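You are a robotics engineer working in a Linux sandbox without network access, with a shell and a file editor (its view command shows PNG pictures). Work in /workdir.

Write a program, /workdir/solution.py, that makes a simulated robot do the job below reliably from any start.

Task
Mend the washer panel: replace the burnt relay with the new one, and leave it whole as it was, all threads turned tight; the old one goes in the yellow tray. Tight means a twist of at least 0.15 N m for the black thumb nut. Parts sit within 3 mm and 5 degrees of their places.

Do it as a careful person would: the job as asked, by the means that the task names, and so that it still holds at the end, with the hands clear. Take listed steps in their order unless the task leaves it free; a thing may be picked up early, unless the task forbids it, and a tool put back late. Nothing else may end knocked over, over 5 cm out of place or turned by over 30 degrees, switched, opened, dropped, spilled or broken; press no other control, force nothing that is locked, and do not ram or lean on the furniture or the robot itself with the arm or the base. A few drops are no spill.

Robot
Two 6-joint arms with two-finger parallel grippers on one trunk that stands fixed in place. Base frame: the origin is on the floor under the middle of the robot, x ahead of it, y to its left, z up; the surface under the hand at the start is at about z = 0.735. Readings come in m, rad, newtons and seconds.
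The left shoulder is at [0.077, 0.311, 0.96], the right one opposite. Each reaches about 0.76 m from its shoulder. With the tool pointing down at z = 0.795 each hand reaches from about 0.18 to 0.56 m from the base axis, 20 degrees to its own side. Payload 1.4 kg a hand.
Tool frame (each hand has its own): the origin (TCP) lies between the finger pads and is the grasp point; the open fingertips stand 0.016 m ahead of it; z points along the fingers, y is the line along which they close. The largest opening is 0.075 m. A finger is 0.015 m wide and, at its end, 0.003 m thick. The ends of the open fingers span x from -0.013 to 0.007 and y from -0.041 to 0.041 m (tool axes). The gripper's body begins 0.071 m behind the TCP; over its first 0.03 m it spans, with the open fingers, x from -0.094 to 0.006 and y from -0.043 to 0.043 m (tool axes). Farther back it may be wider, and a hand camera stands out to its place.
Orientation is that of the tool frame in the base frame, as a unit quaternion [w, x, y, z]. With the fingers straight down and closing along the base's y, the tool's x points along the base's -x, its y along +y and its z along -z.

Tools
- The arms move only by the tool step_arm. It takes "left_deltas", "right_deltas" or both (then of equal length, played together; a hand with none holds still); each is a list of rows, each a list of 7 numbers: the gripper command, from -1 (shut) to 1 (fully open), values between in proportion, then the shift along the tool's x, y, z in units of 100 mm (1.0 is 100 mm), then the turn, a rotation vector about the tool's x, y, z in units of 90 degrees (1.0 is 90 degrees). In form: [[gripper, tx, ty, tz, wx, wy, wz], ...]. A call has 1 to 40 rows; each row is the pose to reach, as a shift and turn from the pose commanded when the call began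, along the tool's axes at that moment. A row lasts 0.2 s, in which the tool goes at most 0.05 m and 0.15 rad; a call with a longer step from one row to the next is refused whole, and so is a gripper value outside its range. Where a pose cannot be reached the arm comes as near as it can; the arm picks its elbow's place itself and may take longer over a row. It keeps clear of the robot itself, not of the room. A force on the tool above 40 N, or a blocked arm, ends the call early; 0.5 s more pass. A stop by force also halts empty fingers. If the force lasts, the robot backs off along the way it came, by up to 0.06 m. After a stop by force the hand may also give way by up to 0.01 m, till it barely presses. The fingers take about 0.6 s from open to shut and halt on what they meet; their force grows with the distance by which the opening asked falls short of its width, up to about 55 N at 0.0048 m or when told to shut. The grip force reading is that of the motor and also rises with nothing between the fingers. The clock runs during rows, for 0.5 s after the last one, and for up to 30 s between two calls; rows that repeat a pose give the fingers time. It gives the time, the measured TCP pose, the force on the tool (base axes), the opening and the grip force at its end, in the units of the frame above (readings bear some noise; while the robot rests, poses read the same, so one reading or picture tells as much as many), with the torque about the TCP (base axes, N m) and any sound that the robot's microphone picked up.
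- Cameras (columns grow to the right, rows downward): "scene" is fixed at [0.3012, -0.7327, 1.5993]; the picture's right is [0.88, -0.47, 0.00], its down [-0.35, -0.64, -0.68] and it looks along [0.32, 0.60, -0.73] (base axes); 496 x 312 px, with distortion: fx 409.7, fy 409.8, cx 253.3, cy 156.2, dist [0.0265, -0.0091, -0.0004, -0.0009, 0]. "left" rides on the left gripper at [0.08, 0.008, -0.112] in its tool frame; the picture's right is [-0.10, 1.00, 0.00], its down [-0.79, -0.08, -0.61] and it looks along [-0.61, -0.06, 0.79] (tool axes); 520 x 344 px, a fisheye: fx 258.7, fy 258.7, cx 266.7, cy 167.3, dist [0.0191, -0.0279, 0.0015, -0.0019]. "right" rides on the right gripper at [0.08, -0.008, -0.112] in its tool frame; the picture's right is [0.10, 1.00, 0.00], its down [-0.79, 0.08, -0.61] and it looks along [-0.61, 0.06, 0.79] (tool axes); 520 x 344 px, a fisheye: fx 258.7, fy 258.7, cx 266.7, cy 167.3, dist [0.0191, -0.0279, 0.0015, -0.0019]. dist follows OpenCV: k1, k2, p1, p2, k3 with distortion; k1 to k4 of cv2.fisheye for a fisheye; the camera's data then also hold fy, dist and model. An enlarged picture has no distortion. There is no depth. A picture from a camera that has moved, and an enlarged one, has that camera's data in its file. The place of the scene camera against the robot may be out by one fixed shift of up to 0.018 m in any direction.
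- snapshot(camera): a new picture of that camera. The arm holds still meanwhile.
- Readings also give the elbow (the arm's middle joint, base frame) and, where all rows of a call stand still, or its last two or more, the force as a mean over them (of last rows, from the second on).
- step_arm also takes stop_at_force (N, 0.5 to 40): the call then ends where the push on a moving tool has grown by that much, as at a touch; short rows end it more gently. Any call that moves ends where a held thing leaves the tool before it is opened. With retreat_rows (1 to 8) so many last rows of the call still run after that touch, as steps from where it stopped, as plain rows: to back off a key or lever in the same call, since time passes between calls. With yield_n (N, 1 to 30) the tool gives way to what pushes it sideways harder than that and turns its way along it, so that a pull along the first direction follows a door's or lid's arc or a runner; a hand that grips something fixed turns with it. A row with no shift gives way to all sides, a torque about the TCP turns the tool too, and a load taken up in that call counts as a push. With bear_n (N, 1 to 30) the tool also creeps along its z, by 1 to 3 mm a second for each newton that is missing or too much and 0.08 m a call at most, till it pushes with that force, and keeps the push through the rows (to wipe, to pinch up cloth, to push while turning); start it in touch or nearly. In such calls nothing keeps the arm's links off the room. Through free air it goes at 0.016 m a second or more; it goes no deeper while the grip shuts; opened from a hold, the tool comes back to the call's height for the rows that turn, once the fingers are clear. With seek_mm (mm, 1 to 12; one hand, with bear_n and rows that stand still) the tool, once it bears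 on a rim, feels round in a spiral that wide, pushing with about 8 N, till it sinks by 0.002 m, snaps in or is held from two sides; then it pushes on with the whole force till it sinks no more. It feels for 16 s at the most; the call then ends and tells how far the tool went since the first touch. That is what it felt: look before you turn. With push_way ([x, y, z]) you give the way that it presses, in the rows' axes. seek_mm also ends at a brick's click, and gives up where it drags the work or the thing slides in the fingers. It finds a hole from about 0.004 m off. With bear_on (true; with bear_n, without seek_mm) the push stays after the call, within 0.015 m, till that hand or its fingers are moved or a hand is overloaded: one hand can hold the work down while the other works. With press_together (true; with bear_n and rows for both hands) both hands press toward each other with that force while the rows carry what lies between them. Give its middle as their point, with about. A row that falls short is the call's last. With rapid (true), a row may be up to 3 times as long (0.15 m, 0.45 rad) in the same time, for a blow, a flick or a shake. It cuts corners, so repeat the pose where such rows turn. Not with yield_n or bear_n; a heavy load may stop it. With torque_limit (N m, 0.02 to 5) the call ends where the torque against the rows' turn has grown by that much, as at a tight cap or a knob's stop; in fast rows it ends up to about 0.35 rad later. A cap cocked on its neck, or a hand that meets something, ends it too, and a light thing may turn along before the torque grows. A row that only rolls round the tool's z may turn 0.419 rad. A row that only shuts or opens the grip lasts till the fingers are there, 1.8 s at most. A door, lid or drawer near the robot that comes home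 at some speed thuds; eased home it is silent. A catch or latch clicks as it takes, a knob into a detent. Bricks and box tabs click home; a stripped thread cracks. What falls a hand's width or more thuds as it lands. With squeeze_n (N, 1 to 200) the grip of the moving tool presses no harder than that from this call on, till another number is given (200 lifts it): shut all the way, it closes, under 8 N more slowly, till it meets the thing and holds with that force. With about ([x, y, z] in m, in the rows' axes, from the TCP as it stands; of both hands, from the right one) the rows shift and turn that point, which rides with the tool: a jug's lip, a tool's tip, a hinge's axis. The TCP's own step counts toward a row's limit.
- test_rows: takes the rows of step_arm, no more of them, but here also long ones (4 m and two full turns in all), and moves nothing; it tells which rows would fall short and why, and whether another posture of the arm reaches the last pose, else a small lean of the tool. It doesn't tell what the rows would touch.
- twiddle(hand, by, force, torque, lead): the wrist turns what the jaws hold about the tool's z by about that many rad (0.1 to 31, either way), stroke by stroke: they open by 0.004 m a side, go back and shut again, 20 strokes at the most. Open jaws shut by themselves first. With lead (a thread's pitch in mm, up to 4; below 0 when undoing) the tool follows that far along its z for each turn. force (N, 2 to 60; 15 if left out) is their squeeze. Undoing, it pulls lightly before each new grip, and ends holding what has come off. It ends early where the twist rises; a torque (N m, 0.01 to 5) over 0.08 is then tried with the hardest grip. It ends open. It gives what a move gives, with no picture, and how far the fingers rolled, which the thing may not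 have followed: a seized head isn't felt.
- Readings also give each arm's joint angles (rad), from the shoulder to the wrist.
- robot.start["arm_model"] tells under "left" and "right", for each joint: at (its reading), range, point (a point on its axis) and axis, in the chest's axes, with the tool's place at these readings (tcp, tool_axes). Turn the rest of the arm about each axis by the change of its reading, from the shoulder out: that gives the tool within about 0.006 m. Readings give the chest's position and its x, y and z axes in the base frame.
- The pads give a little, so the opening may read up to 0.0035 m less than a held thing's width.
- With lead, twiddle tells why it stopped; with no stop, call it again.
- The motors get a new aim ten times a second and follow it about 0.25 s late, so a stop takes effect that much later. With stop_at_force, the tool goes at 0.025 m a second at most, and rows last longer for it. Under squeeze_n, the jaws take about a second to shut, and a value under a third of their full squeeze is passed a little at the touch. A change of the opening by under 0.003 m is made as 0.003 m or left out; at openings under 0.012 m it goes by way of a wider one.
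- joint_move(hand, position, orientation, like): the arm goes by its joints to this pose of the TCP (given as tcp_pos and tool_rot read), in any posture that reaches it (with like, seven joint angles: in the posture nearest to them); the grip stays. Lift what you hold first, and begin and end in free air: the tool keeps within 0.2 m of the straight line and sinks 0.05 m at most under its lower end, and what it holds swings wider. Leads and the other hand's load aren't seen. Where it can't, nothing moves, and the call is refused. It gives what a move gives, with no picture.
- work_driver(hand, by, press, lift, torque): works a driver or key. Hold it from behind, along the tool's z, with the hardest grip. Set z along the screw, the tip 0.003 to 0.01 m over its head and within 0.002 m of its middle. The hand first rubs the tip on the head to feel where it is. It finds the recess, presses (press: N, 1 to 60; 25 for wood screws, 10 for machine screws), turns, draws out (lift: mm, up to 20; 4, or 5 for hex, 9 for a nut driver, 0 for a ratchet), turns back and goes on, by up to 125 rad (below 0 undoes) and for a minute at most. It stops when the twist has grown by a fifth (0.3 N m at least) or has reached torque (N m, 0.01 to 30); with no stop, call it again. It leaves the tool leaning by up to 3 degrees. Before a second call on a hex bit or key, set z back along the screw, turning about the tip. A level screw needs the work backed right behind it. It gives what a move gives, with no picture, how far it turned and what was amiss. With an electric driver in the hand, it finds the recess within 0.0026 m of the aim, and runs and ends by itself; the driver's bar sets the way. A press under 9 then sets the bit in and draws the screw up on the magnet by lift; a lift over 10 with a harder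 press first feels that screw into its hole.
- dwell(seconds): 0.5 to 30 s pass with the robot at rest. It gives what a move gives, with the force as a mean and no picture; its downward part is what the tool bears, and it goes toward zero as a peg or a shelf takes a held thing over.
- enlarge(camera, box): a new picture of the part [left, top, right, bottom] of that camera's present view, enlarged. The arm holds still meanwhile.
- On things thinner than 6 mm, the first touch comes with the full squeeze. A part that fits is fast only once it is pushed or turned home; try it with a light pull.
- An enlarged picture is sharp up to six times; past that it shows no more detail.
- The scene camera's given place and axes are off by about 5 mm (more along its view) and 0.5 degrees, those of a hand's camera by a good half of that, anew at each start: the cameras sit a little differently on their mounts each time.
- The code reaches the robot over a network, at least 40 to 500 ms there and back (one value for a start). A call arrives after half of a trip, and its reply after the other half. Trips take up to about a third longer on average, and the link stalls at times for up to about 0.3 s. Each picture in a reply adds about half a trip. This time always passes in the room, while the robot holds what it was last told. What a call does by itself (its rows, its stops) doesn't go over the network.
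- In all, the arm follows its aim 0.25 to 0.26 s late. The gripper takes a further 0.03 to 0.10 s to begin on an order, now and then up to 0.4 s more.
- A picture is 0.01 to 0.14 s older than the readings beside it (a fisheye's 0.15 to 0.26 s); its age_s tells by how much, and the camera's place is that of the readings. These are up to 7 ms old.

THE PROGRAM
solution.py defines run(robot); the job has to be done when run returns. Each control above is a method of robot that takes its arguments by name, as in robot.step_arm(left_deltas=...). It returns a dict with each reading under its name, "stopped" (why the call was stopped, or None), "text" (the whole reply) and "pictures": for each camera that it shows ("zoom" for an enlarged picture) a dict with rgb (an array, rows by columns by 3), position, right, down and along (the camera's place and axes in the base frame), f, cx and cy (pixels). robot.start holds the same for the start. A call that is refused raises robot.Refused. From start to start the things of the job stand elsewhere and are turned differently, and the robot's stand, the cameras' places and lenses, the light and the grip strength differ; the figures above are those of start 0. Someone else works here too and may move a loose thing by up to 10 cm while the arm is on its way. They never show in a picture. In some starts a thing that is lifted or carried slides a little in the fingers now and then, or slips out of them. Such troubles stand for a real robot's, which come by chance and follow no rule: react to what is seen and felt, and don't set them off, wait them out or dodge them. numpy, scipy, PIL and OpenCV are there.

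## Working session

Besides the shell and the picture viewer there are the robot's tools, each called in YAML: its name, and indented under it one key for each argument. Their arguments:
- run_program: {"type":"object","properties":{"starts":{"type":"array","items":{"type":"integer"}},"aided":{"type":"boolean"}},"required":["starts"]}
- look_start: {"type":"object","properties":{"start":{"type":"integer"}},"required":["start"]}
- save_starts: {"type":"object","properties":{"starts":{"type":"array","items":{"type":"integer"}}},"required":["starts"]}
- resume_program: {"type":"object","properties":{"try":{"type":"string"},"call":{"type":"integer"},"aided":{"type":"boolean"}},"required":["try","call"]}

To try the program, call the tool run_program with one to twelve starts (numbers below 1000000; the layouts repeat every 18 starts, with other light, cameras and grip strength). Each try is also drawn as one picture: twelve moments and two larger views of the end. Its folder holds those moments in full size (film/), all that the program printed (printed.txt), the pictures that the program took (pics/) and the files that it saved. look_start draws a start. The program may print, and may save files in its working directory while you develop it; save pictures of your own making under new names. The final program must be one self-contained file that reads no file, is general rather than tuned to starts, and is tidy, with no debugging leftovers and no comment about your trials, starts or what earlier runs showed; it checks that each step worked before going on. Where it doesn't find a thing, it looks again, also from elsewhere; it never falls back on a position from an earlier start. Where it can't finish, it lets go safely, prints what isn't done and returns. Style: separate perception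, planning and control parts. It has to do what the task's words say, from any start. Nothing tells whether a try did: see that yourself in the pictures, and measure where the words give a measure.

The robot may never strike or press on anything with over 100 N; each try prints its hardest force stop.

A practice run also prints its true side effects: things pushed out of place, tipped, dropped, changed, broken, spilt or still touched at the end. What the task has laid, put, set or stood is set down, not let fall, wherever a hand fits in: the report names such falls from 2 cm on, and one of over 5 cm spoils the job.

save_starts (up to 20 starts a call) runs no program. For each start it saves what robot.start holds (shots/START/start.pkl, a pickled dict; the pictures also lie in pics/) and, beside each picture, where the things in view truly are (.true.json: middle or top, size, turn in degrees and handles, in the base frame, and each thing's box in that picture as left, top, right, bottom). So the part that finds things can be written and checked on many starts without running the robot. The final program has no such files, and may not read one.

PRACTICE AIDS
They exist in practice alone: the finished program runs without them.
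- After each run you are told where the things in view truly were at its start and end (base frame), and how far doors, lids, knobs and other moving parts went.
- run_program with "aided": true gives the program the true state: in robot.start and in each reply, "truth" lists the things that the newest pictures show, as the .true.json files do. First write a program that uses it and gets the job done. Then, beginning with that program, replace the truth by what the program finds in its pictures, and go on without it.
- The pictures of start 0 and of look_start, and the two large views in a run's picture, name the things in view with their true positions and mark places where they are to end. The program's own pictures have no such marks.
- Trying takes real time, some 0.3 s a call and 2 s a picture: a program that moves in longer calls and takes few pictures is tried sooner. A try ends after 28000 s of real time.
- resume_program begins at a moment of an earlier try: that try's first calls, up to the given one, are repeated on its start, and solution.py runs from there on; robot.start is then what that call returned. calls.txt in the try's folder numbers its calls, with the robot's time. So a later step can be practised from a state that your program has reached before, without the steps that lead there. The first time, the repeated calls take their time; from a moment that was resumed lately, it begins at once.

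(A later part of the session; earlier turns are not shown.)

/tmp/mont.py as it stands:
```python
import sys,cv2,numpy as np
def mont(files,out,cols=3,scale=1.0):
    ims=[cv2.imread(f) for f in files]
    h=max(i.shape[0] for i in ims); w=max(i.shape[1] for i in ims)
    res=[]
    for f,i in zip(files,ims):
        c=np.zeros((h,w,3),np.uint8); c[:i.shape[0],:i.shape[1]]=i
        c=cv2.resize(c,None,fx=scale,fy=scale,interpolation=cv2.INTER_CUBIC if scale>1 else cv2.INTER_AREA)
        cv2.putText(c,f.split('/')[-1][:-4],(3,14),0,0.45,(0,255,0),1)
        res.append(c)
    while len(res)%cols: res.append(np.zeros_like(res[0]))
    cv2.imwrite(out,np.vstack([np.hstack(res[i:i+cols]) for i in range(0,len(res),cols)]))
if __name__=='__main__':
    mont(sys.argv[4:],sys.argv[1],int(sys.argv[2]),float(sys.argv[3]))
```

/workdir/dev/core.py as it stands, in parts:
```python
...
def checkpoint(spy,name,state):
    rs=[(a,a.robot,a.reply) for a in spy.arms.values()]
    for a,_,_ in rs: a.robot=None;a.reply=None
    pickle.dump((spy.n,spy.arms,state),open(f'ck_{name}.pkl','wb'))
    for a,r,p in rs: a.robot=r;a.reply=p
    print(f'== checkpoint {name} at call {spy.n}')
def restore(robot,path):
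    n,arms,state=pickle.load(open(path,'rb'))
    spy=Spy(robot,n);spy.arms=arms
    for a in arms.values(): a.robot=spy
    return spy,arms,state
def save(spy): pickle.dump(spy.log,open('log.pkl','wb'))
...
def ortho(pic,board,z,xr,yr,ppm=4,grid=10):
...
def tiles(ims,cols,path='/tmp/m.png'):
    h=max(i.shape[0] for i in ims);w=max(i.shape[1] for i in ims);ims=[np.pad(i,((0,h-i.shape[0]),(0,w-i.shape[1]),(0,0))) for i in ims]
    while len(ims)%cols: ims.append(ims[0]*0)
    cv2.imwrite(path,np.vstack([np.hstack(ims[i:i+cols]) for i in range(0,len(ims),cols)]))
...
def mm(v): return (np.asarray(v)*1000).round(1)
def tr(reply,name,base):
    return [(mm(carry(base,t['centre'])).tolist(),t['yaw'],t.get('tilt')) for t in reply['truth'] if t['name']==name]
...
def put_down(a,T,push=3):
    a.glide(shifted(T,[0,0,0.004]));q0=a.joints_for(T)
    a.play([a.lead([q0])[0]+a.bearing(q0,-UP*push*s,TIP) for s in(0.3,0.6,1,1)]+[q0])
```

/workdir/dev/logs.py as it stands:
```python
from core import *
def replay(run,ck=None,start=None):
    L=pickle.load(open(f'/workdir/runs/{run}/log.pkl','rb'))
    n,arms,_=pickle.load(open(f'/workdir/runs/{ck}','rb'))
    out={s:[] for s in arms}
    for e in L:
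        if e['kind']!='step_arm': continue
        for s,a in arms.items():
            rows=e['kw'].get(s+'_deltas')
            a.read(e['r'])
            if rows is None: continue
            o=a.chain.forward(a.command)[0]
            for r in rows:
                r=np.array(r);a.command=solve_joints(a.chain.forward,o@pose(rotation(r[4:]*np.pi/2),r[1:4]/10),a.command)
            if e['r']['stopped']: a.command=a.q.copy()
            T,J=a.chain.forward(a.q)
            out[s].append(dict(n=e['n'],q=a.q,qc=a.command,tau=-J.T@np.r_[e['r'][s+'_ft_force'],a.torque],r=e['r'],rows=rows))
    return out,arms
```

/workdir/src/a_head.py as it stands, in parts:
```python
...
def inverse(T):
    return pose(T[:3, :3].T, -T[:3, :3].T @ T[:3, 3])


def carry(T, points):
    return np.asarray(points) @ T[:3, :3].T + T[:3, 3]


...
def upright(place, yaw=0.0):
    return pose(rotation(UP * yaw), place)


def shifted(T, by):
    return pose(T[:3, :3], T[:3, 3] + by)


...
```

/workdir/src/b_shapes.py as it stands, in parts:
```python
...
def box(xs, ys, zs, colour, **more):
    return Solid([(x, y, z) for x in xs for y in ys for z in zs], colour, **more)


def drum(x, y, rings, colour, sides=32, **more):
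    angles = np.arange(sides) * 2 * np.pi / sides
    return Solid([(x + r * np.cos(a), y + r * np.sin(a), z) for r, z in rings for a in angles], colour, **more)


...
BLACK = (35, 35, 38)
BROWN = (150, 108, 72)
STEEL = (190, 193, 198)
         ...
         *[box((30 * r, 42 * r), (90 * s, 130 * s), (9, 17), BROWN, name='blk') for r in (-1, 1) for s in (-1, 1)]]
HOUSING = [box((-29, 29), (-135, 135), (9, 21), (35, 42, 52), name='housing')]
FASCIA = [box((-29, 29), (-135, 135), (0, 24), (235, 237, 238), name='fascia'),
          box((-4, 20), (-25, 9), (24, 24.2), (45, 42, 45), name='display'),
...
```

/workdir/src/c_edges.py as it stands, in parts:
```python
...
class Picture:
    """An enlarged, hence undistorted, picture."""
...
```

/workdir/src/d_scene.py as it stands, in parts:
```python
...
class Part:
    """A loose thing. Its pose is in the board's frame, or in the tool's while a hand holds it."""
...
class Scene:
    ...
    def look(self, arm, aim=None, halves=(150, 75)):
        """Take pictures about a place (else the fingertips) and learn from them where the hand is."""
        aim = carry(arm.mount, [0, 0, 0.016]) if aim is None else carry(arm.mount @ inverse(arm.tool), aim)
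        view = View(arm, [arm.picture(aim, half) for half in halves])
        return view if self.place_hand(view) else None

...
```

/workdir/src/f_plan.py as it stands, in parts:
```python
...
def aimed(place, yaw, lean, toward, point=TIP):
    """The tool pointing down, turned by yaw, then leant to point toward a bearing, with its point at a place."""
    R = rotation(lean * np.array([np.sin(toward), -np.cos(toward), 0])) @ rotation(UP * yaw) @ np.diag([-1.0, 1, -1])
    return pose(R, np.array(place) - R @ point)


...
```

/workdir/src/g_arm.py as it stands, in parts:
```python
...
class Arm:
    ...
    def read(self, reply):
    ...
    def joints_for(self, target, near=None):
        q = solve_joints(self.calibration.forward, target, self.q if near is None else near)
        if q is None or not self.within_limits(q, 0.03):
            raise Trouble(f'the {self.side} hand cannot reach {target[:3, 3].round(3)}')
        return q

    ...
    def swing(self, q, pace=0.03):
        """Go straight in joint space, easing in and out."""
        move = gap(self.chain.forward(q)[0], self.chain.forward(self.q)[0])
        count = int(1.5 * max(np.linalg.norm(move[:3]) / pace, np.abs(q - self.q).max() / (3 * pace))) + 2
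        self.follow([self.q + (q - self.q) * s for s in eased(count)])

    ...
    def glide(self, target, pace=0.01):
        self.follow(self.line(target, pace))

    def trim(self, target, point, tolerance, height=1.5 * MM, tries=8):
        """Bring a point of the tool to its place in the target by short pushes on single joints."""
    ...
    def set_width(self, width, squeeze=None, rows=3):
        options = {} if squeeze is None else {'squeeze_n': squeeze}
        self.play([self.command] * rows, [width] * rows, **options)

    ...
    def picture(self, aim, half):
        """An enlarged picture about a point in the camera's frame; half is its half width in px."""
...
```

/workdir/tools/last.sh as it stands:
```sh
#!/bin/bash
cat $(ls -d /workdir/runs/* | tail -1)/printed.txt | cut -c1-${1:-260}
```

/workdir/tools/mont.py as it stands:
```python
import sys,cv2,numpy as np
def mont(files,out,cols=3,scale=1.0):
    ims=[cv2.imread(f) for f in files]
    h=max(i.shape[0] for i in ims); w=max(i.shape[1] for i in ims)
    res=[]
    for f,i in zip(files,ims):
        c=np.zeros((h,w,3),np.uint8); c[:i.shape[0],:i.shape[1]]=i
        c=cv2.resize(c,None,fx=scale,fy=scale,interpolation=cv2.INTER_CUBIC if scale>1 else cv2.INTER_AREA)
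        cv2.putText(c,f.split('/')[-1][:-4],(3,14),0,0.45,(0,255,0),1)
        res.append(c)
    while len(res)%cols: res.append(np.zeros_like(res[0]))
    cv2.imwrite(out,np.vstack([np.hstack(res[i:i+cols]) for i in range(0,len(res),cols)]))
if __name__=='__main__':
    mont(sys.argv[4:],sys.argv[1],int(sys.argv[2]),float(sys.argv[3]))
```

```bash
/workdir/tools/last.sh | head -30
```

```text
grip 0.0232 [   0.2 -121.9   58. ]
   look right n=651 share=0.83 surprise [-0.5 -0.1  0.4  1.2  0.4 -3.4] [0.07 0.12 0.27 1.7  1.41 0.93]
[([0.0, 122.0, 52.0], -90.0, 0), ([0.0, -122.0, 85.0], 97.0, 0)]
miss [  3.7   0.9   1.1   5.8 -15.8  -1.3]
[([0.0, 122.0, 52.0], -90.0, 0), ([-132.0, -173.0, 7.0], 97.0, 0)]
   look left n=563 share=0.81 surprise [ 0.7  0.3  0.2  9.  -1.8 -3.9] [0.08 0.16 0.16 1.85 1.17 0.66]
0 14 [ -0.9 123.2  49.9] [ -0.  -0.  -3.   4.  -4. -11.] ([0.0, 122.0, 52.0], 57.0, 0) [([1.0, 0.0, 33.0], -90.0, 0)] 490.1 53
1 14 [  0.2 122.2  52. ] [ -0.  -2.  -1.   4.  -5. -16.] ([0.0, 122.0, 53.0], -154.0, 0) [([0.0, 0.0, 33.0], -90.0, 0)] 497.9 62
2 14 [ -0.  121.9  53. ] [ -0.  -2.  -0.   2.  -5. -13.] ([0.0, 122.0, 53.0], -5.0, 0) [([0.0, 0.0, 33.0], -90.0, 0)] 505.9 70
3 14 [ -0.7 122.2  52.8] [  0.  -1.  -3.   5.  -5. -17.] ([0.0, 122.0, 54.0], 146.0, 0) [([0.0, 0.0, 33.0], -90.0, 0)] 513.7 79
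4 11 [  1.2 121.6  54.2] [ -1.  -1.  -3.   8.  -6. -24.] ([0.0, 122.0, 54.0], -66.0, 0) [([0.0, 0.0, 33.0], -90.0, 0)] 520.1 86
5 11 [ -0.1 122.2  53.8] [  0.  -0.  -4.   9.  -6. -27.] ([0.0, 122.0, 54.0], 81.0, 0) [([0.0, 0.0, 33.0], -90.0, 0)] 526.7 92
6 11 [  0.5 121.2  54.1] [ -0.  -2.  -2.   9.  -5. -29.] ([0.0, 122.0, 55.0], -130.0, 0) [([0.0, 0.0, 33.0], -90.0, 0)] 533.1 99
7 11 [ -0.7 122.2  54.3] [ -0.  -1.  -4.  11.  -5. -29.] ([0.0, 122.0, 55.0], 19.0, 0) [([0.0, 0.0, 33.0], -90.0, 0)] 539.7 106
8 9 [ -0.5 122.4  55.3] [ -0.   0.  -7.  14.  -6. -36.] ([0.0, 122.0, 56.0], 168.0, 0) [([0.0, 0.0, 33.0], -90.0, 0)] 545.9 112
9 9 [ -0.1 122.3  56.2] [ -0.   0.  -7.  12.  -6. -32.] ([0.0, 122.0, 56.0], -45.0, 0) [([0.0, 0.0, 33.0], -90.0, 0)] 552.1 119
10 9 [  0.8 122.6  56.2] [  1.   1.  -7.  14.  -8. -39.] ([0.0, 122.0, 56.0], 103.0, 0) [([0.0, 0.0, 33.0], -90.0, 0)] 558.2 126
11 9 [  1.2 121.2  56.7] [  1.  -2.  -4.  13.  -7. -42.] ([0.0, 122.0, 57.0], -108.0, 0) [([0.0, 0.0, 33.0], -90.0, 0)] 564.6 133
12 8 [  0.4 122.2  57.1] [  1.  -1.  -3.  14.  -8. -47.] ([0.0, 122.0, 57.0], 41.0, 0) [([0.0, 0.0, 33.0], -90.0, 0)] 571.4 141
13 8 [  0.3 122.2  57.4] [  1.  -1.  -4.  16.  -9. -51.] ([0.0, 122.0, 58.0], -171.0, 0) [([0.0, 0.0, 33.0], -90.0, 0)] 578.2 149
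14 8 [  0.  122.   58.7] [  1.   1.  -5.  16.  -8. -52.] ([-1.0, 122.0, 58.0], -25.0, 0) [([0.0, 0.0, 33.0], -90.0, 0)] 585.0 157
15 8 [ -0.8 122.8  58.2] [  2.  -0.  -4.  11.  -8. -40.] ([0.0, 122.0, 58.0], 124.0, 0) [([0.0, 0.0, 33.0], -90.0, 0)] 591.9 164
grip 0.0238 [  1.9 121.8  57.4]
   look left n=658 share=0.78 surprise [ 0.8 -0.  -0.5 -8.9  9.7 -5.3] [0.07 0.11 0.24 1.54 1.33 0.79]
[([-4.0, 124.0, 85.0], 122.0, 1), ([-132.0, -173.0, 7.0], 97.0, 0)]
miss [ 2.1 -2.1  1.1 -8.6 -8.4 -2. ]
[([-135.0, 142.0, 7.0], 122.0, 0), ([-132.0, -173.0, 7.0], 97.0, 0)]
   look left n=655 share=0.84 surprise [-1.2  0.   0.8 -4.6  5.3  4.5] [0.27 0.51 0.3  2.61 1.58 1.44]
   look right n=664 share=0.86 surprise [ 0.9 -1.8 -1.6  0.1 30.3 -5.3] [0.1  0.2  0.18 2.67 0.98 1.12]
   look right n=613 share=0.90 surprise [-0.8 -0.4 -0.3 -2.5 -1.6 -1. ] [0.06 0.09 0.1  2.95 1.37 0.91]
```

```bash
cd /workdir; ls runs/019_start9/pics/*zoom*.png | tail -12 | tr '\n' ' '; python tools/mont.py /tmp/m.png 3 1 $(ls runs/019_start9/pics/*zoom*.png | tail -10 | sed -n '1p;3p;4p;9p;10p') $(ls runs/019_start9/pics/*zoom*.png | tail -18 | head -1)
```

```text
runs/019_start9/pics/302_zoom.png runs/019_start9/pics/303_zoom.png runs/019_start9/pics/305_zoom.png runs/019_start9/pics/306_zoom.png runs/019_start9/pics/307_zoom.png runs/019_start9/pics/309_zoom.png runs/019_start9/pics/318_zoom.png runs/019_start9/pics/319_zoom.png runs/019_start9/pics/321_zoom.png runs/019_start9/pics/322_zoom.png runs/019_start9/pics/324_zoom.png runs/019_start9/pics/325_zoom.png 
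```

View /tmp/m.png

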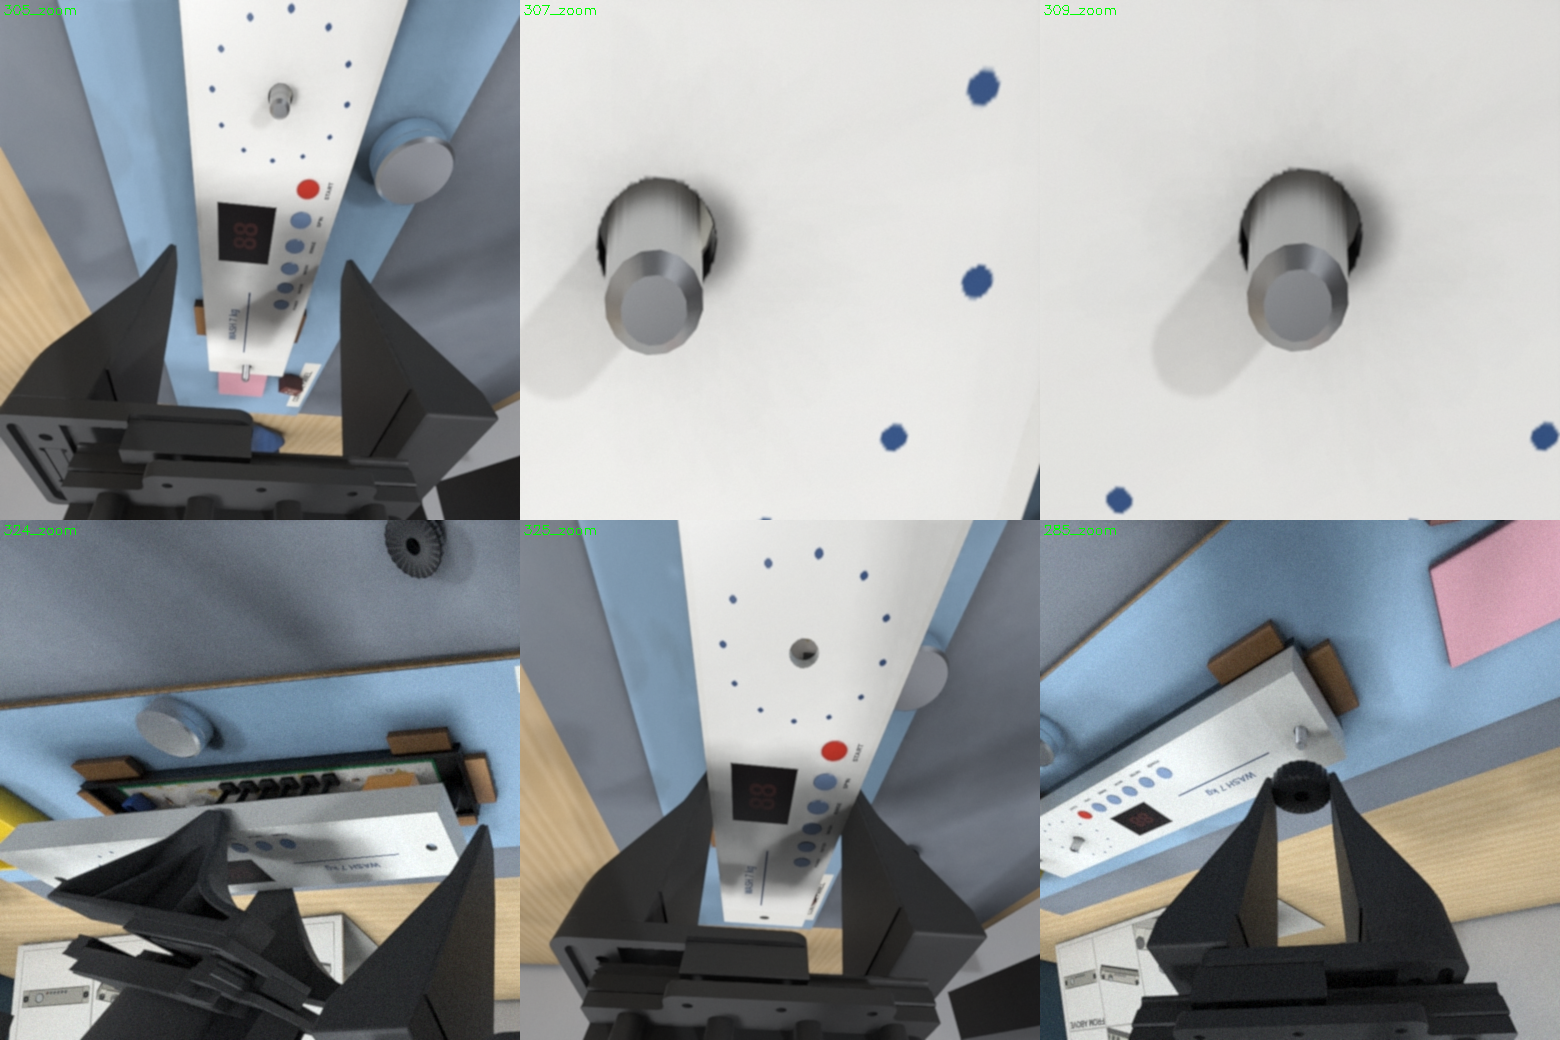

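```bash
cd /workdir; cat >> dev/core.py <<'EOF'
def survey(sc,a,poses,aim,half=50):
    for T in poses:
        a.swing(a.joints_for(T));sc.look(a,halves=(150,));a.picture(carry(a.mount@inverse(a.tool),aim),half)
EOF
cat > solution.py <<'EOF'
import sys;sys.path.insert(0,'/workdir/dev')
from core import *
def run(robot):
  spy,arms,sc=restore(robot,'/workdir/runs/019_start9/ck_lifted.pkl')
  try:
    a=arms['right'];b=arms['left'];base=a.calibration.base;t=time.time()
    T=aimed([-0.2,0,.007],90*DEG,15*DEG,90*DEG)
    a.glide(shifted(T,[0.2,0,0.09]));a.glide(shifted(T,[0,0,0.09]),0.02);a.glide(shifted(T,[0,0,0.02]));put_down(a,T);a.set_width(0.075,rows=1)
    print(tr(a.reply,'white fascia',base));a.glide(shifted(T,[0,0,0.04]));a.picture(carry(a.mount,TIP),150);a.glide(shifted(T,[0,0,0.12]),0.02)
    sc.housing.solids=[]
    survey(sc,a,[aimed([0.02,-0.07,.08],0,20*DEG,0.4),aimed([0,-0.03,.09],60*DEG,20*DEG,0.6)],[0,-.05,.03],80)
    a.swing(a.joints_for(aimed([-0.06,-0.15,.14],0,15*DEG,0.3)))
    b.set_width(0.075,rows=1)
    survey(sc,b,[aimed([0.06,0.05,.11],0,35*DEG,-0.3),aimed([0.01,0.07,.07],0,15*DEG,-0.5),aimed([0,0.07,.06],-70*DEG,15*DEG,-0.5),aimed([0,0.07,.06],60*DEG,15*DEG,-0.5)],[0,.07,.03],50)
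    print([t for t in spy.log[-1]['r']['truth'] if 'corners' not in t and t['name'] not in('black thumb nut','white fascia','panel kit board','scrap','yellow tray')])
    checkpoint(spy,'open',sc)
  finally: save(spy)
EOF
```

```text
(no output)
```

resume_program:
  try: "019_start9"
  call: 271
  aided: true

```text
start 9: the program ran to its end; ended at 746 s after 29 calls; force stops 0; side effects: none; picture: runs/020_start9/film.png
truly, at the start (base frame, m): white fascia middle [0.48, -0.015, 0.768], turned -90.0 degrees; new relay middle [0.43, 0.197, 0.752], turned -21.0 degrees; black thumb nut middle [0.48, 0.107, 0.787], turned -90.0 degrees; black thumb nut middle [0.48, -0.137, 0.787], turned -90.0 degrees; programme knob middle [0.48, -0.081, 0.789], turned -90.0 degrees; scrap top [0.48, -0.27, 0.748], turned -90.0 degrees; yellow tray middle [0.48, -0.27, 0.755], turned -90.0 degrees; control panel housing middle [0.48, -0.015, 0.768], turned -90.0 degrees; panel kit board middle [0.48, -0.015, 0.743], turned -90.0 degrees; blue t-shirt middle [0.526, 0.467, 0.781], its own corners (two of the hem, then the upper outer ends) [[0.569, 0.565, 0.737], [0.55, 0.533, 0.736], [0.486, 0.564, 0.766], [0.5, 0.563, 0.739]], the middle of its top edge [0.505, 0.408, 0.814], 12% lying open; yellow towel middle [0.509, -0.487, 0.759], its own corners [[0.527, -0.403, 0.738], [0.583, -0.493, 0.74], [0.541, -0.637, 0.748], [0.532, -0.422, 0.775]], 24% lying open
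truly, at the end (base frame, m): amber splash hood middle [0.48, 0.067, 0.763], turned -90.0 degrees; white fascia middle [0.28, -0.019, 0.747], turned -90.0 degrees; new relay middle [0.43, 0.197, 0.752], turned -21.0 degrees; black thumb nut middle [0.345, 0.127, 0.742], turned 122.0 degrees; black thumb nut middle [0.348, -0.188, 0.742], turned 97.0 degrees; programme knob middle [0.418, -0.05, 0.753], turned -91.0 degrees; scrap top [0.48, -0.27, 0.748], turned -90.0 degrees; control panel housing middle [0.48, -0.015, 0.768], turned -90.0 degrees; panel kit board middle [0.48, -0.015, 0.743], turned -90.0 degrees; yellow tray middle [0.48, -0.27, 0.755], turned -90.0 degrees; yellow towel middle [0.509, -0.487, 0.759], its own corners [[0.527, -0.403, 0.738], [0.583, -0.493, 0.74], [0.541, -0.637, 0.748], [0.532, -0.422, 0.775]], 24% lying open; control panel leaflet middle [0.764, -0.275, 0.868], turned -87.0 degrees; blue t-shirt middle [0.526, 0.467, 0.781], its own corners (two of the hem, then the upper outer ends) [[0.569, 0.565, 0.737], [0.55, 0.533, 0.736], [0.486, 0.564, 0.766], [0.5, 0.563, 0.739]], the middle of its top edge [0.505, 0.408, 0.814], 12% lying open
[([-200.0, -4.0, 12.0], -90.0, 0)]
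   look right n=182 share=0.75 surprise [ 0.1  0.5  1.2 -5.1  5.3 -0.5] [0.39 0.47 0.46 4.47 5.17 2.66]
   lost 90 0.703125
   lost 98 0.7313432835820896
   look left n=168 share=0.72 surprise [-0.5 -0.2  1.   1.6  3.7  3.4] [0.31 0.41 0.52 4.02 4.84 2.77]
   lost 69 0.5267175572519084
   look left n=148 share=0.76 surprise [-0.3 -0.4  0.4 -0.3 -1.9  3.2] [0.41 0.7  0.48 6.52 4.76 2.22]
[{'name': 'amber splash hood', 'centre': [0.48, 0.067, 0.763], 'size': [0.033, 0.028, 0.023], 'yaw': -90.0, 'tilt': 0, 'foot_top_z': [0.752, 0.775]}, {'name': 'new relay', 'centre': [0.43, 0.197, 0.752], 'size': [0.021, 0.016, 0.017], 'yaw': -21.0, 'tilt': 0, 'foot_top_z': [0.744, 0.761]}, {'name': 'programme knob', 'centre': [0.418, -0.05, 0.753], 'size': [0.032, 0.032, 0.018], 'yaw': -91.0, 'tilt': 0, 'foot_top_z': [0.744, 0.762]}, {'name': 'control panel housing', 'centre': [0.48, -0.015, 0.768], 'size': [0.27, 0.058, 0.048], 'yaw': -90.0, 'tilt': 0, 'foot_top_z': [0.744, 0.792]}, {'name': 'control panel leaflet', 'centre': [0.764, -0.275, 0.868], 'size': [0.42, 0.193, 0.265], 'yaw': -87.0, 'tilt': 0, 'foot_top_z': [0.735, 1.0]}]
== checkpoint open at call 300
```

```bash
cd /workdir; python tools/mont.py /tmp/m.png 4 0.9 $(ls runs/020_start9/pics/*zoom*.png | tail -12)
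```

```text
(no output)
```

View /tmp/m.png

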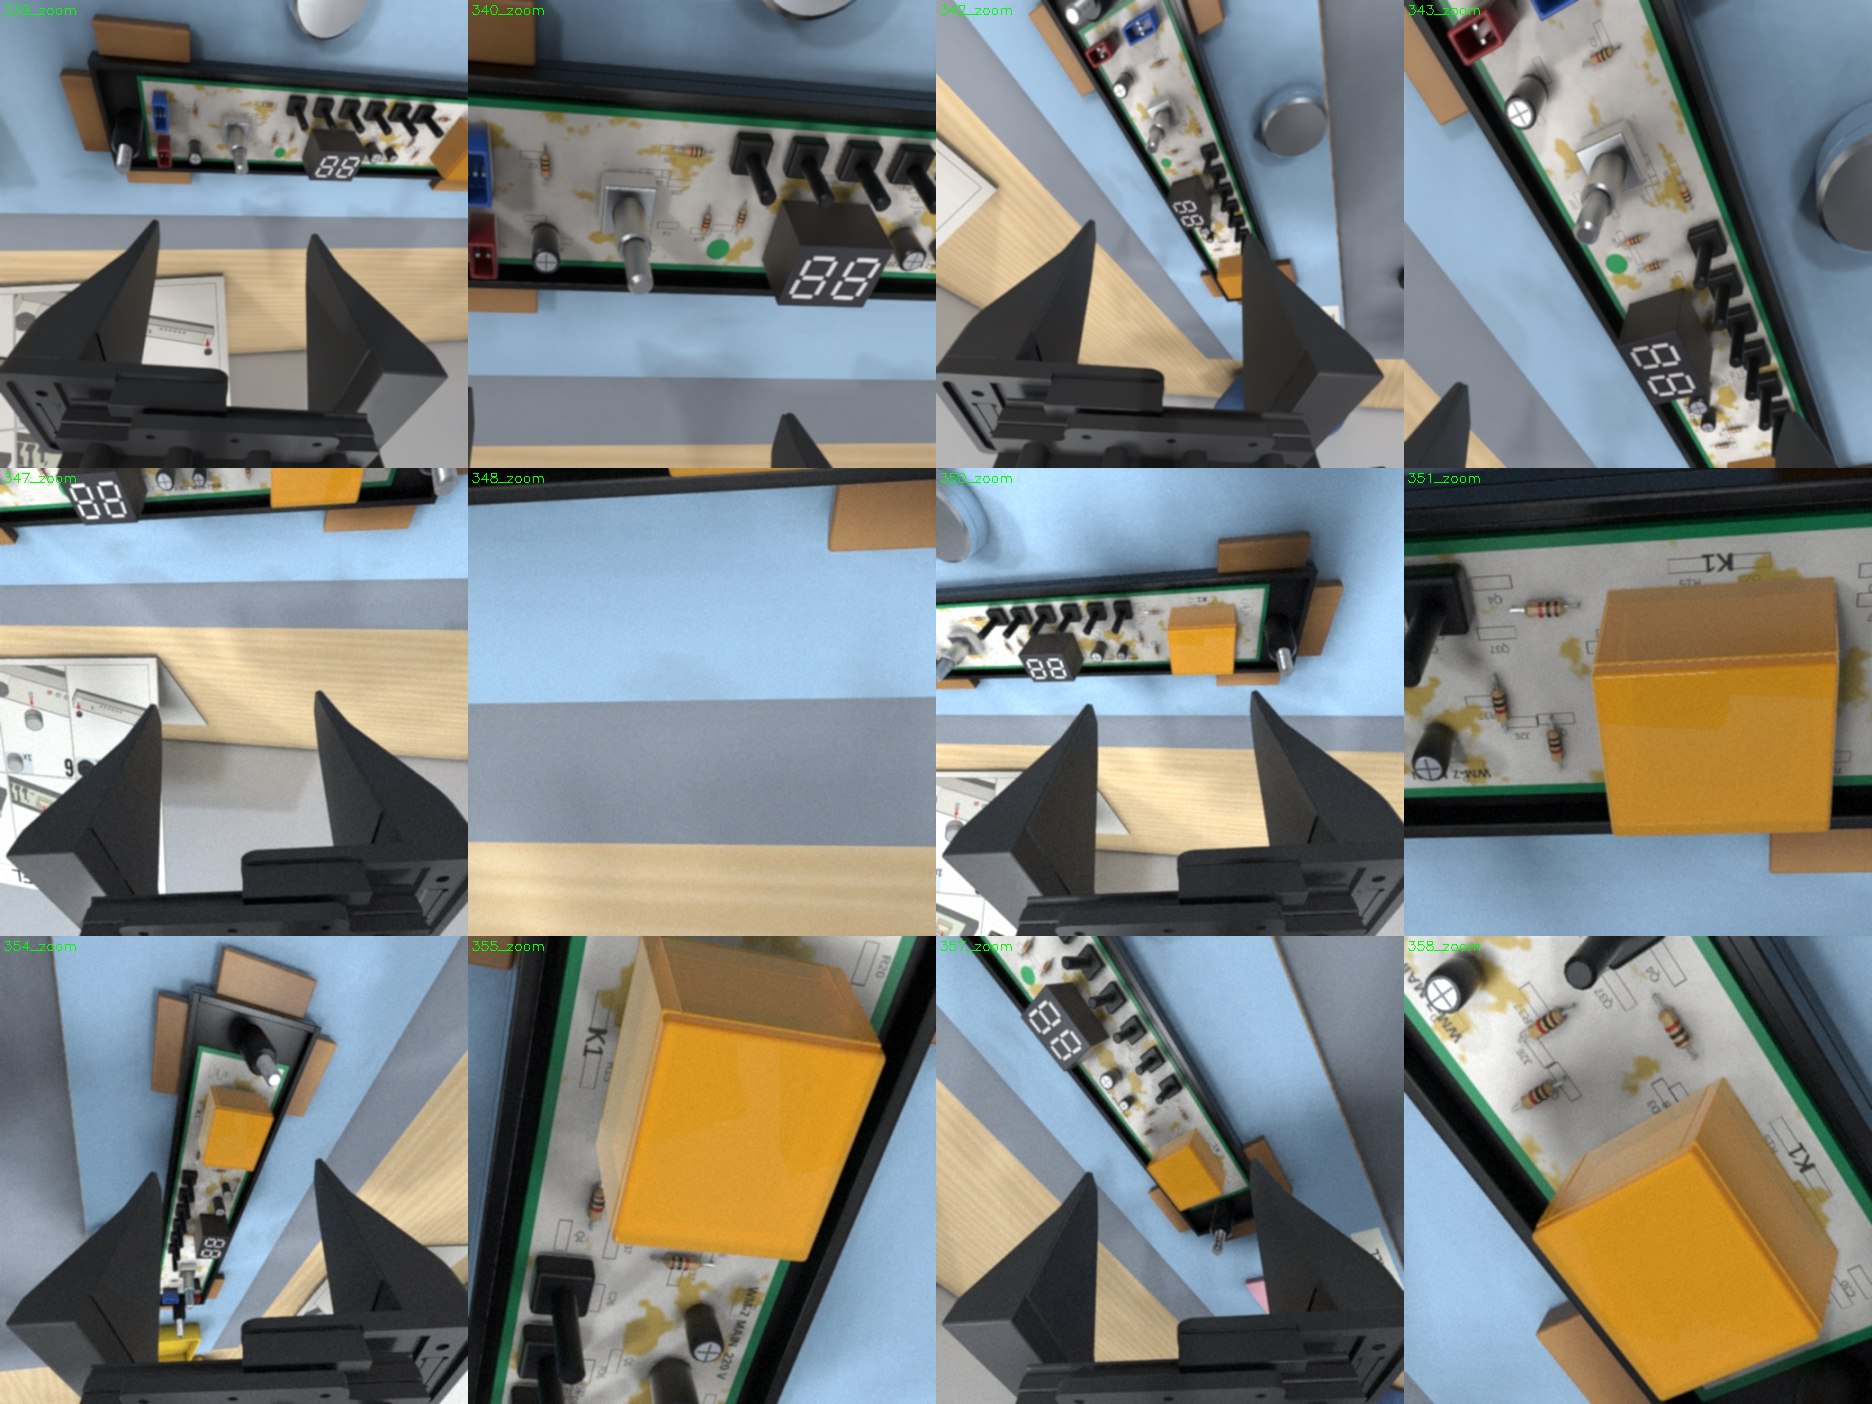

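```bash
cd /workdir; cat >> dev/logs.py <<'EOF'
def shots(run):
    L=pickle.load(open(f'/workdir/runs/{run}/log.pkl','rb'))
    return [dict(e,pic=Picture(e['r']['pictures']['zoom']),board=e['mount']@inverse(e['tool'])) for e in L if e['kind']=='enlarge' and 'mount' in e]
EOF
cat > /tmp/t.py <<'EOF'
import sys;sys.path.insert(0,'/workdir/dev')
from logs import *
S=shots('020_start9')[-12:]
ims=[ortho(S[0]['pic'],S[0]['board'],17,(-45,45),(-150,30),5),ortho(S[2]['pic'],S[2]['board'],17,(-45,45),(-150,30),5),ortho(S[6]['pic'],S[6]['board'],17,(-45,45),(-30,150),5),ortho(S[8]['pic'],S[8]['board'],17,(-45,45),(-30,150),5)]
tiles(ims,2)
EOF
python /tmp/t.py
```

```text
(no output)
```

View /tmp/m.png

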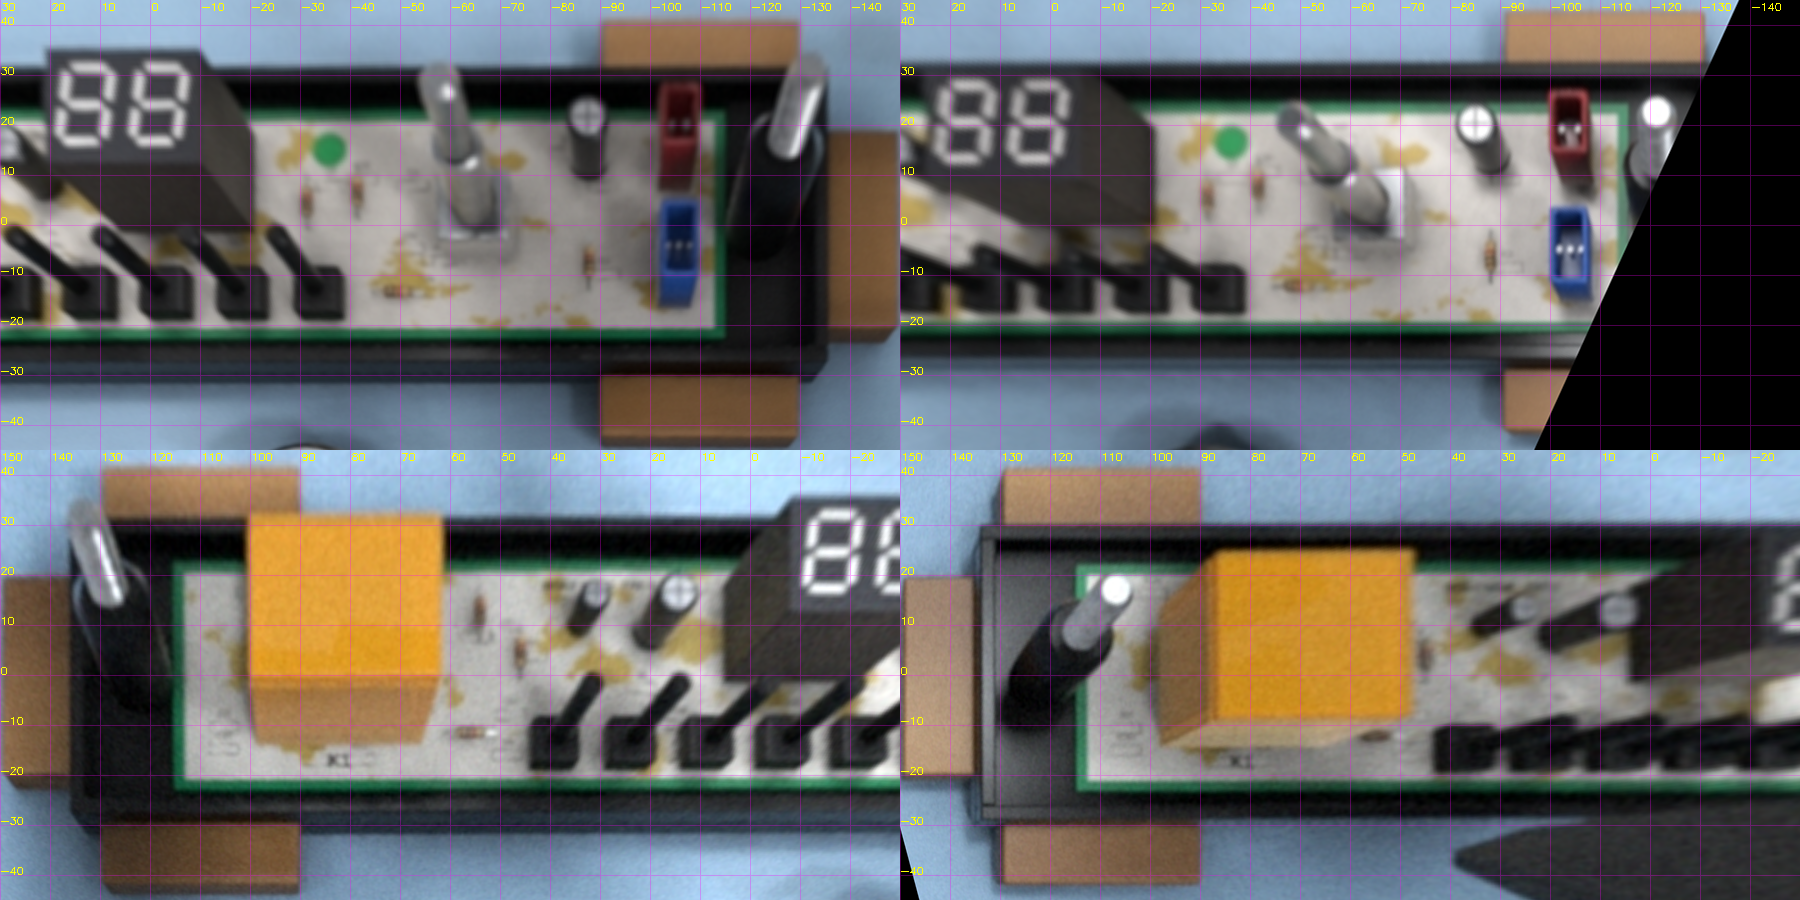

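```bash
cd /workdir; python - <<'EOF'
s=open('src/b_shapes.py').read()
s=s.replace('''HOUSING = [box((-29, 29), (-135, 135), (9, 21), (35, 42, 52), name='housing')]
''','''HOUSING = [box((-29, 29), (-135, 135), (9, 21), SLATE, name='housing')]
BUTTONS = (40, 25, 10, -5, -20, -35)
PINS = [drum(0, y, [(3, 40), (3, 56), (2, 57)], (150, 152, 156), sides=16, dull=True) for y in (122, -122, -66)]
INSIDE = [box((-29, 29), (-135, 135), (9, 11), BLACK, name='floor'),
          *[box((26.5 * s, 29 * s), (-135, 135), (9, 21), SLATE, name='wall') for s in (-1, 1)],
          *[box((-29, 29), (132.5 * s, 135 * s), (9, 21), SLATE, name='endwall') for s in (-1, 1)],
          box((-23, 23), (-115, 115), (15.4, 17), (15, 135, 75), name='green'),
          box((-21, 21), (-113, 113), (17, 17.1), (200, 198, 192), name='white'),
          box((-1, 18), (-21, 5), (17, 42), (52, 50, 50), name='digits'),
          *[box((-19, -9), (y - 5, y + 5), (17, 20.5), BLACK, name='switch') for y in BUTTONS],
          *[drum(-14, y, [(2, 20), (2, 41)], BLACK, sides=8, name='plunger') for y in BUTTONS],
          *[drum(0, y, [(6.5, 11), (6.5, 42)], BLACK, sides=16, name='post') for y in (122, -122)],
          *[drum(x, y, [(3.5, 17), (3.5, top)], BLACK, sides=8, dull=True) for x, y, top in ((9, 34, 28), (9, 19, 31), (12, -88, 29))],
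          box((-7, 7), (-73, -59), (17, 24), STEEL, dull=True), drum(0, -66, [(4.5, 24), (4.5, 40)], STEEL, sides=8, dull=True),
          box((7, 20), (-109, -101), (17, 26), (130, 35, 40), name='redc'), box((-16, -1), (-109, -101), (17, 26), (30, 70, 170), name='bluec')]
HOOD = [box((-14, 14), (-16.5, 16.5), (0, 23), (240, 165, 35), name='hood')]
RELAY = [box((-8, 8), (-10.5, 10.5), (0, 17), (95, 45, 45), name='relay')]
''')
s=s.replace("BROWN = (","SLATE = (38, 44, 54)\nBROWN = (")
open('src/b_shapes.py','w').write(s)
EOF
cat > solution.py <<'EOF'
import sys;sys.path.insert(0,'/workdir/dev')
from core import *
def run(robot):
  spy,arms,sc=restore(robot,'/workdir/runs/020_start9/ck_open.pkl')
  try:
    a=arms['right'];b=arms['left'];base=a.calibration.base;t=time.time()
    sc.housing.solids=INSIDE+PINS
    sc.hood=Part('hood',HOOD,upright([0,0.082,0.017]));sc.parts.append(sc.hood)
    H=np.array([0,0.082,0.027]);T=aimed(H,0,15*DEG,0)
    b.set_width(0.045,rows=1);b.swing(b.joints_for(shifted(T,[0,0,0.04])));sc.look(b);b.glide(shifted(T,[0,0,0.018]));sc.look(b);b.trim(shifted(T,[0,0,0.018]),TIP,0.001)
    b.glide(T);b.trim(T,TIP,0.0007);sc.look(b)
    b.set_width(0,20,1);print('grip',b.opening)
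    checkpoint(spy,'hood',sc)
    sc.hood.pose=None
    for h in(0.008,0.016):
        b.glide(shifted(T,[0,0,h]),0.004);b.picture(carry(b.mount,TIP),100);print(h,mm(gap(b.tool,T)),tr(b.reply,'amber splash hood',base),tr(b.reply,'control panel housing',base))
    if tr(b.reply,'control panel housing',base)[0][0][2]<34:
        b.glide(shifted(T,[0,0,0.05]));sc.look(b)
        P=shifted(T,[-0.125,0,-0.017]);b.glide(shifted(P,[0,0,0.08]));b.glide(shifted(P,[0,0,0.02]));put_down(b,P);b.set_width(0.05,rows=1);b.glide(shifted(P,[0,0,0.03]));b.picture(carry(b.mount,TIP),100);b.glide(shifted(P,[0,0,0.1]))
        b.set_width(0.075,rows=1)
        survey(sc,b,[aimed([0.0,0.08,.05],0,15*DEG,-0.5),aimed([0,0.07,.05],-70*DEG,15*DEG,-0.5),aimed([0,0.07,.05],60*DEG,15*DEG,-0.5)],[0,.082,.03],40)
        print([t for t in spy.log[-1]['r']['truth'] if 'relay' in t['name'] or 'hood' in t['name']])
        checkpoint(spy,'relay',sc)
  finally: save(spy)
EOF
```

```text
(no output)
```

resume_program:
  try: "020_start9"
  call: 300
  aided: true

```text
start 9: the program ran to its end; ended at 821 s after 40 calls; force stops 0; side effects: none; picture: runs/021_start9/film.png
truly, at the start (base frame, m): white fascia middle [0.48, -0.015, 0.768], turned -90.0 degrees; new relay middle [0.43, 0.197, 0.752], turned -21.0 degrees; black thumb nut middle [0.48, 0.107, 0.787], turned -90.0 degrees; black thumb nut middle [0.48, -0.137, 0.787], turned -90.0 degrees; programme knob middle [0.48, -0.081, 0.789], turned -90.0 degrees; scrap top [0.48, -0.27, 0.748], turned -90.0 degrees; yellow tray middle [0.48, -0.27, 0.755], turned -90.0 degrees; control panel housing middle [0.48, -0.015, 0.768], turned -90.0 degrees; panel kit board middle [0.48, -0.015, 0.743], turned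 -90.0 degrees; blue t-shirt middle [0.526, 0.467, 0.781], its own corners (two of the hem, then the upper outer ends) [[0.569, 0.565, 0.737], [0.55, 0.533, 0.736], [0.486, 0.564, 0.766], [0.5, 0.563, 0.739]], the middle of its top edge [0.505, 0.408, 0.814], 12% lying open; yellow towel middle [0.509, -0.487, 0.759], its own corners [[0.527, -0.403, 0.738], [0.583, -0.493, 0.74], [0.541, -0.637, 0.748], [0.532, -0.422, 0.775]], 24% lying open
truly, at the end (base frame, m): amber splash hood middle [0.353, 0.069, 0.746], turned -90.0 degrees; white fascia middle [0.28, -0.019, 0.747], turned -90.0 degrees; new relay middle [0.43, 0.197, 0.752], turned -21.0 degrees; black thumb nut middle [0.345, 0.127, 0.742], turned 122.0 degrees; black thumb nut middle [0.348, -0.188, 0.742], turned 97.0 degrees; programme knob middle [0.418, -0.05, 0.753], turned -91.0 degrees; burnt relay middle [0.48, 0.067, 0.763], turned -90.0 degrees; scrap top [0.48, -0.27, 0.748], turned -90.0 degrees; control panel housing middle [0.48, -0.015, 0.768], turned -90.0 degrees; panel kit board middle [0.48, -0.015, 0.743], turned -90.0 degrees; yellow tray middle [0.48, -0.27, 0.755], turned -90.0 degrees; yellow towel middle [0.509, -0.487, 0.759], its own corners [[0.527, -0.403, 0.738], [0.583, -0.493, 0.74], [0.541, -0.637, 0.748], [0.532, -0.422, 0.775]], 24% lying open; control panel leaflet middle [0.764, -0.275, 0.868], turned -87.0 degrees; blue t-shirt middle [0.526, 0.467, 0.781], its own corners (two of the hem, then the upper outer ends) [[0.569, 0.565, 0.737], [0.55, 0.533, 0.736], [0.486, 0.564, 0.766], [0.5, 0.563, 0.739]], the middle of its top edge [0.505, 0.408, 0.814], 12% lying open
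   look left n=840 share=0.79 surprise [-0.1  0.   1.1 -5.7  7.5 -3.6] [0.08 0.11 0.16 1.87 1.14 1.  ]
   look left n=893 share=0.80 surprise [-1.  -0.1  0.8 -4.2 -0.  -3.5] [0.05 0.08 0.14 1.84 1.12 1.01]
   look left n=642 share=0.69 surprise [-0.8 -1.5  0.1 -3.8  1.3 -4.2] [0.05 0.06 0.12 2.04 0.94 1.25]
grip 0.0328
== checkpoint hood at call 315
0.008 [-1.7  0.1  2.8  5.9  8.  -0.5] [([-1.0, 83.0, 33.0], -90.0, 0)] [([0.0, 0.0, 33.0], -90.0, 0)]
0.016 [-2.7  0.7 11.7  7.9 12.2  0.1] [([-2.0, 84.0, 42.0], -89.0, 1)] [([0.0, 0.0, 33.0], -90.0, 0)]
   look left n=662 share=0.67 surprise [ 2.2  1.4 -1.1 -0.4  3.4  4.4] [0.14 0.15 0.14 1.98 1.71 1.17]
   look left n=478 share=0.86 surprise [ 0.2 -0.  -0.6  0.5 -5.7 -0.1] [0.12 0.21 0.24 2.81 2.39 1.53]
   look left n=283 share=0.80 surprise [-0.7  0.4  0.4 11.5  0.3  4.1] [0.17 0.29 0.4  5.85 4.16 1.41]
   look left n=494 share=0.81 surprise [  0.7   1.1  -0.3  -4.5 -10.2   1.4] [0.16 0.14 0.16 2.28 3.08 1.28]
[{'name': 'amber splash hood', 'centre': [0.353, 0.069, 0.746], 'size': [0.033, 0.028, 0.023], 'yaw': -90.0, 'tilt': 0, 'foot_top_z': [0.735, 0.758]}, {'name': 'new relay', 'centre': [0.43, 0.197, 0.752], 'size': [0.021, 0.016, 0.017], 'yaw': -21.0, 'tilt': 0, 'foot_top_z': [0.744, 0.761]}, {'name': 'burnt relay', 'centre': [0.48, 0.067, 0.763], 'size': [0.021, 0.016, 0.017], 'yaw': -90.0, 'tilt': 0, 'foot_top_z': [0.754, 0.771]}]
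== checkpoint relay at call 340
```

```bash
cd /workdir; python tools/mont.py /tmp/m.png 4 0.9 $(ls runs/021_start9/pics/*zoom*.png | tail -12 | sed -n '1,2p;5p;7,12p')
```

```text
(no output)
```

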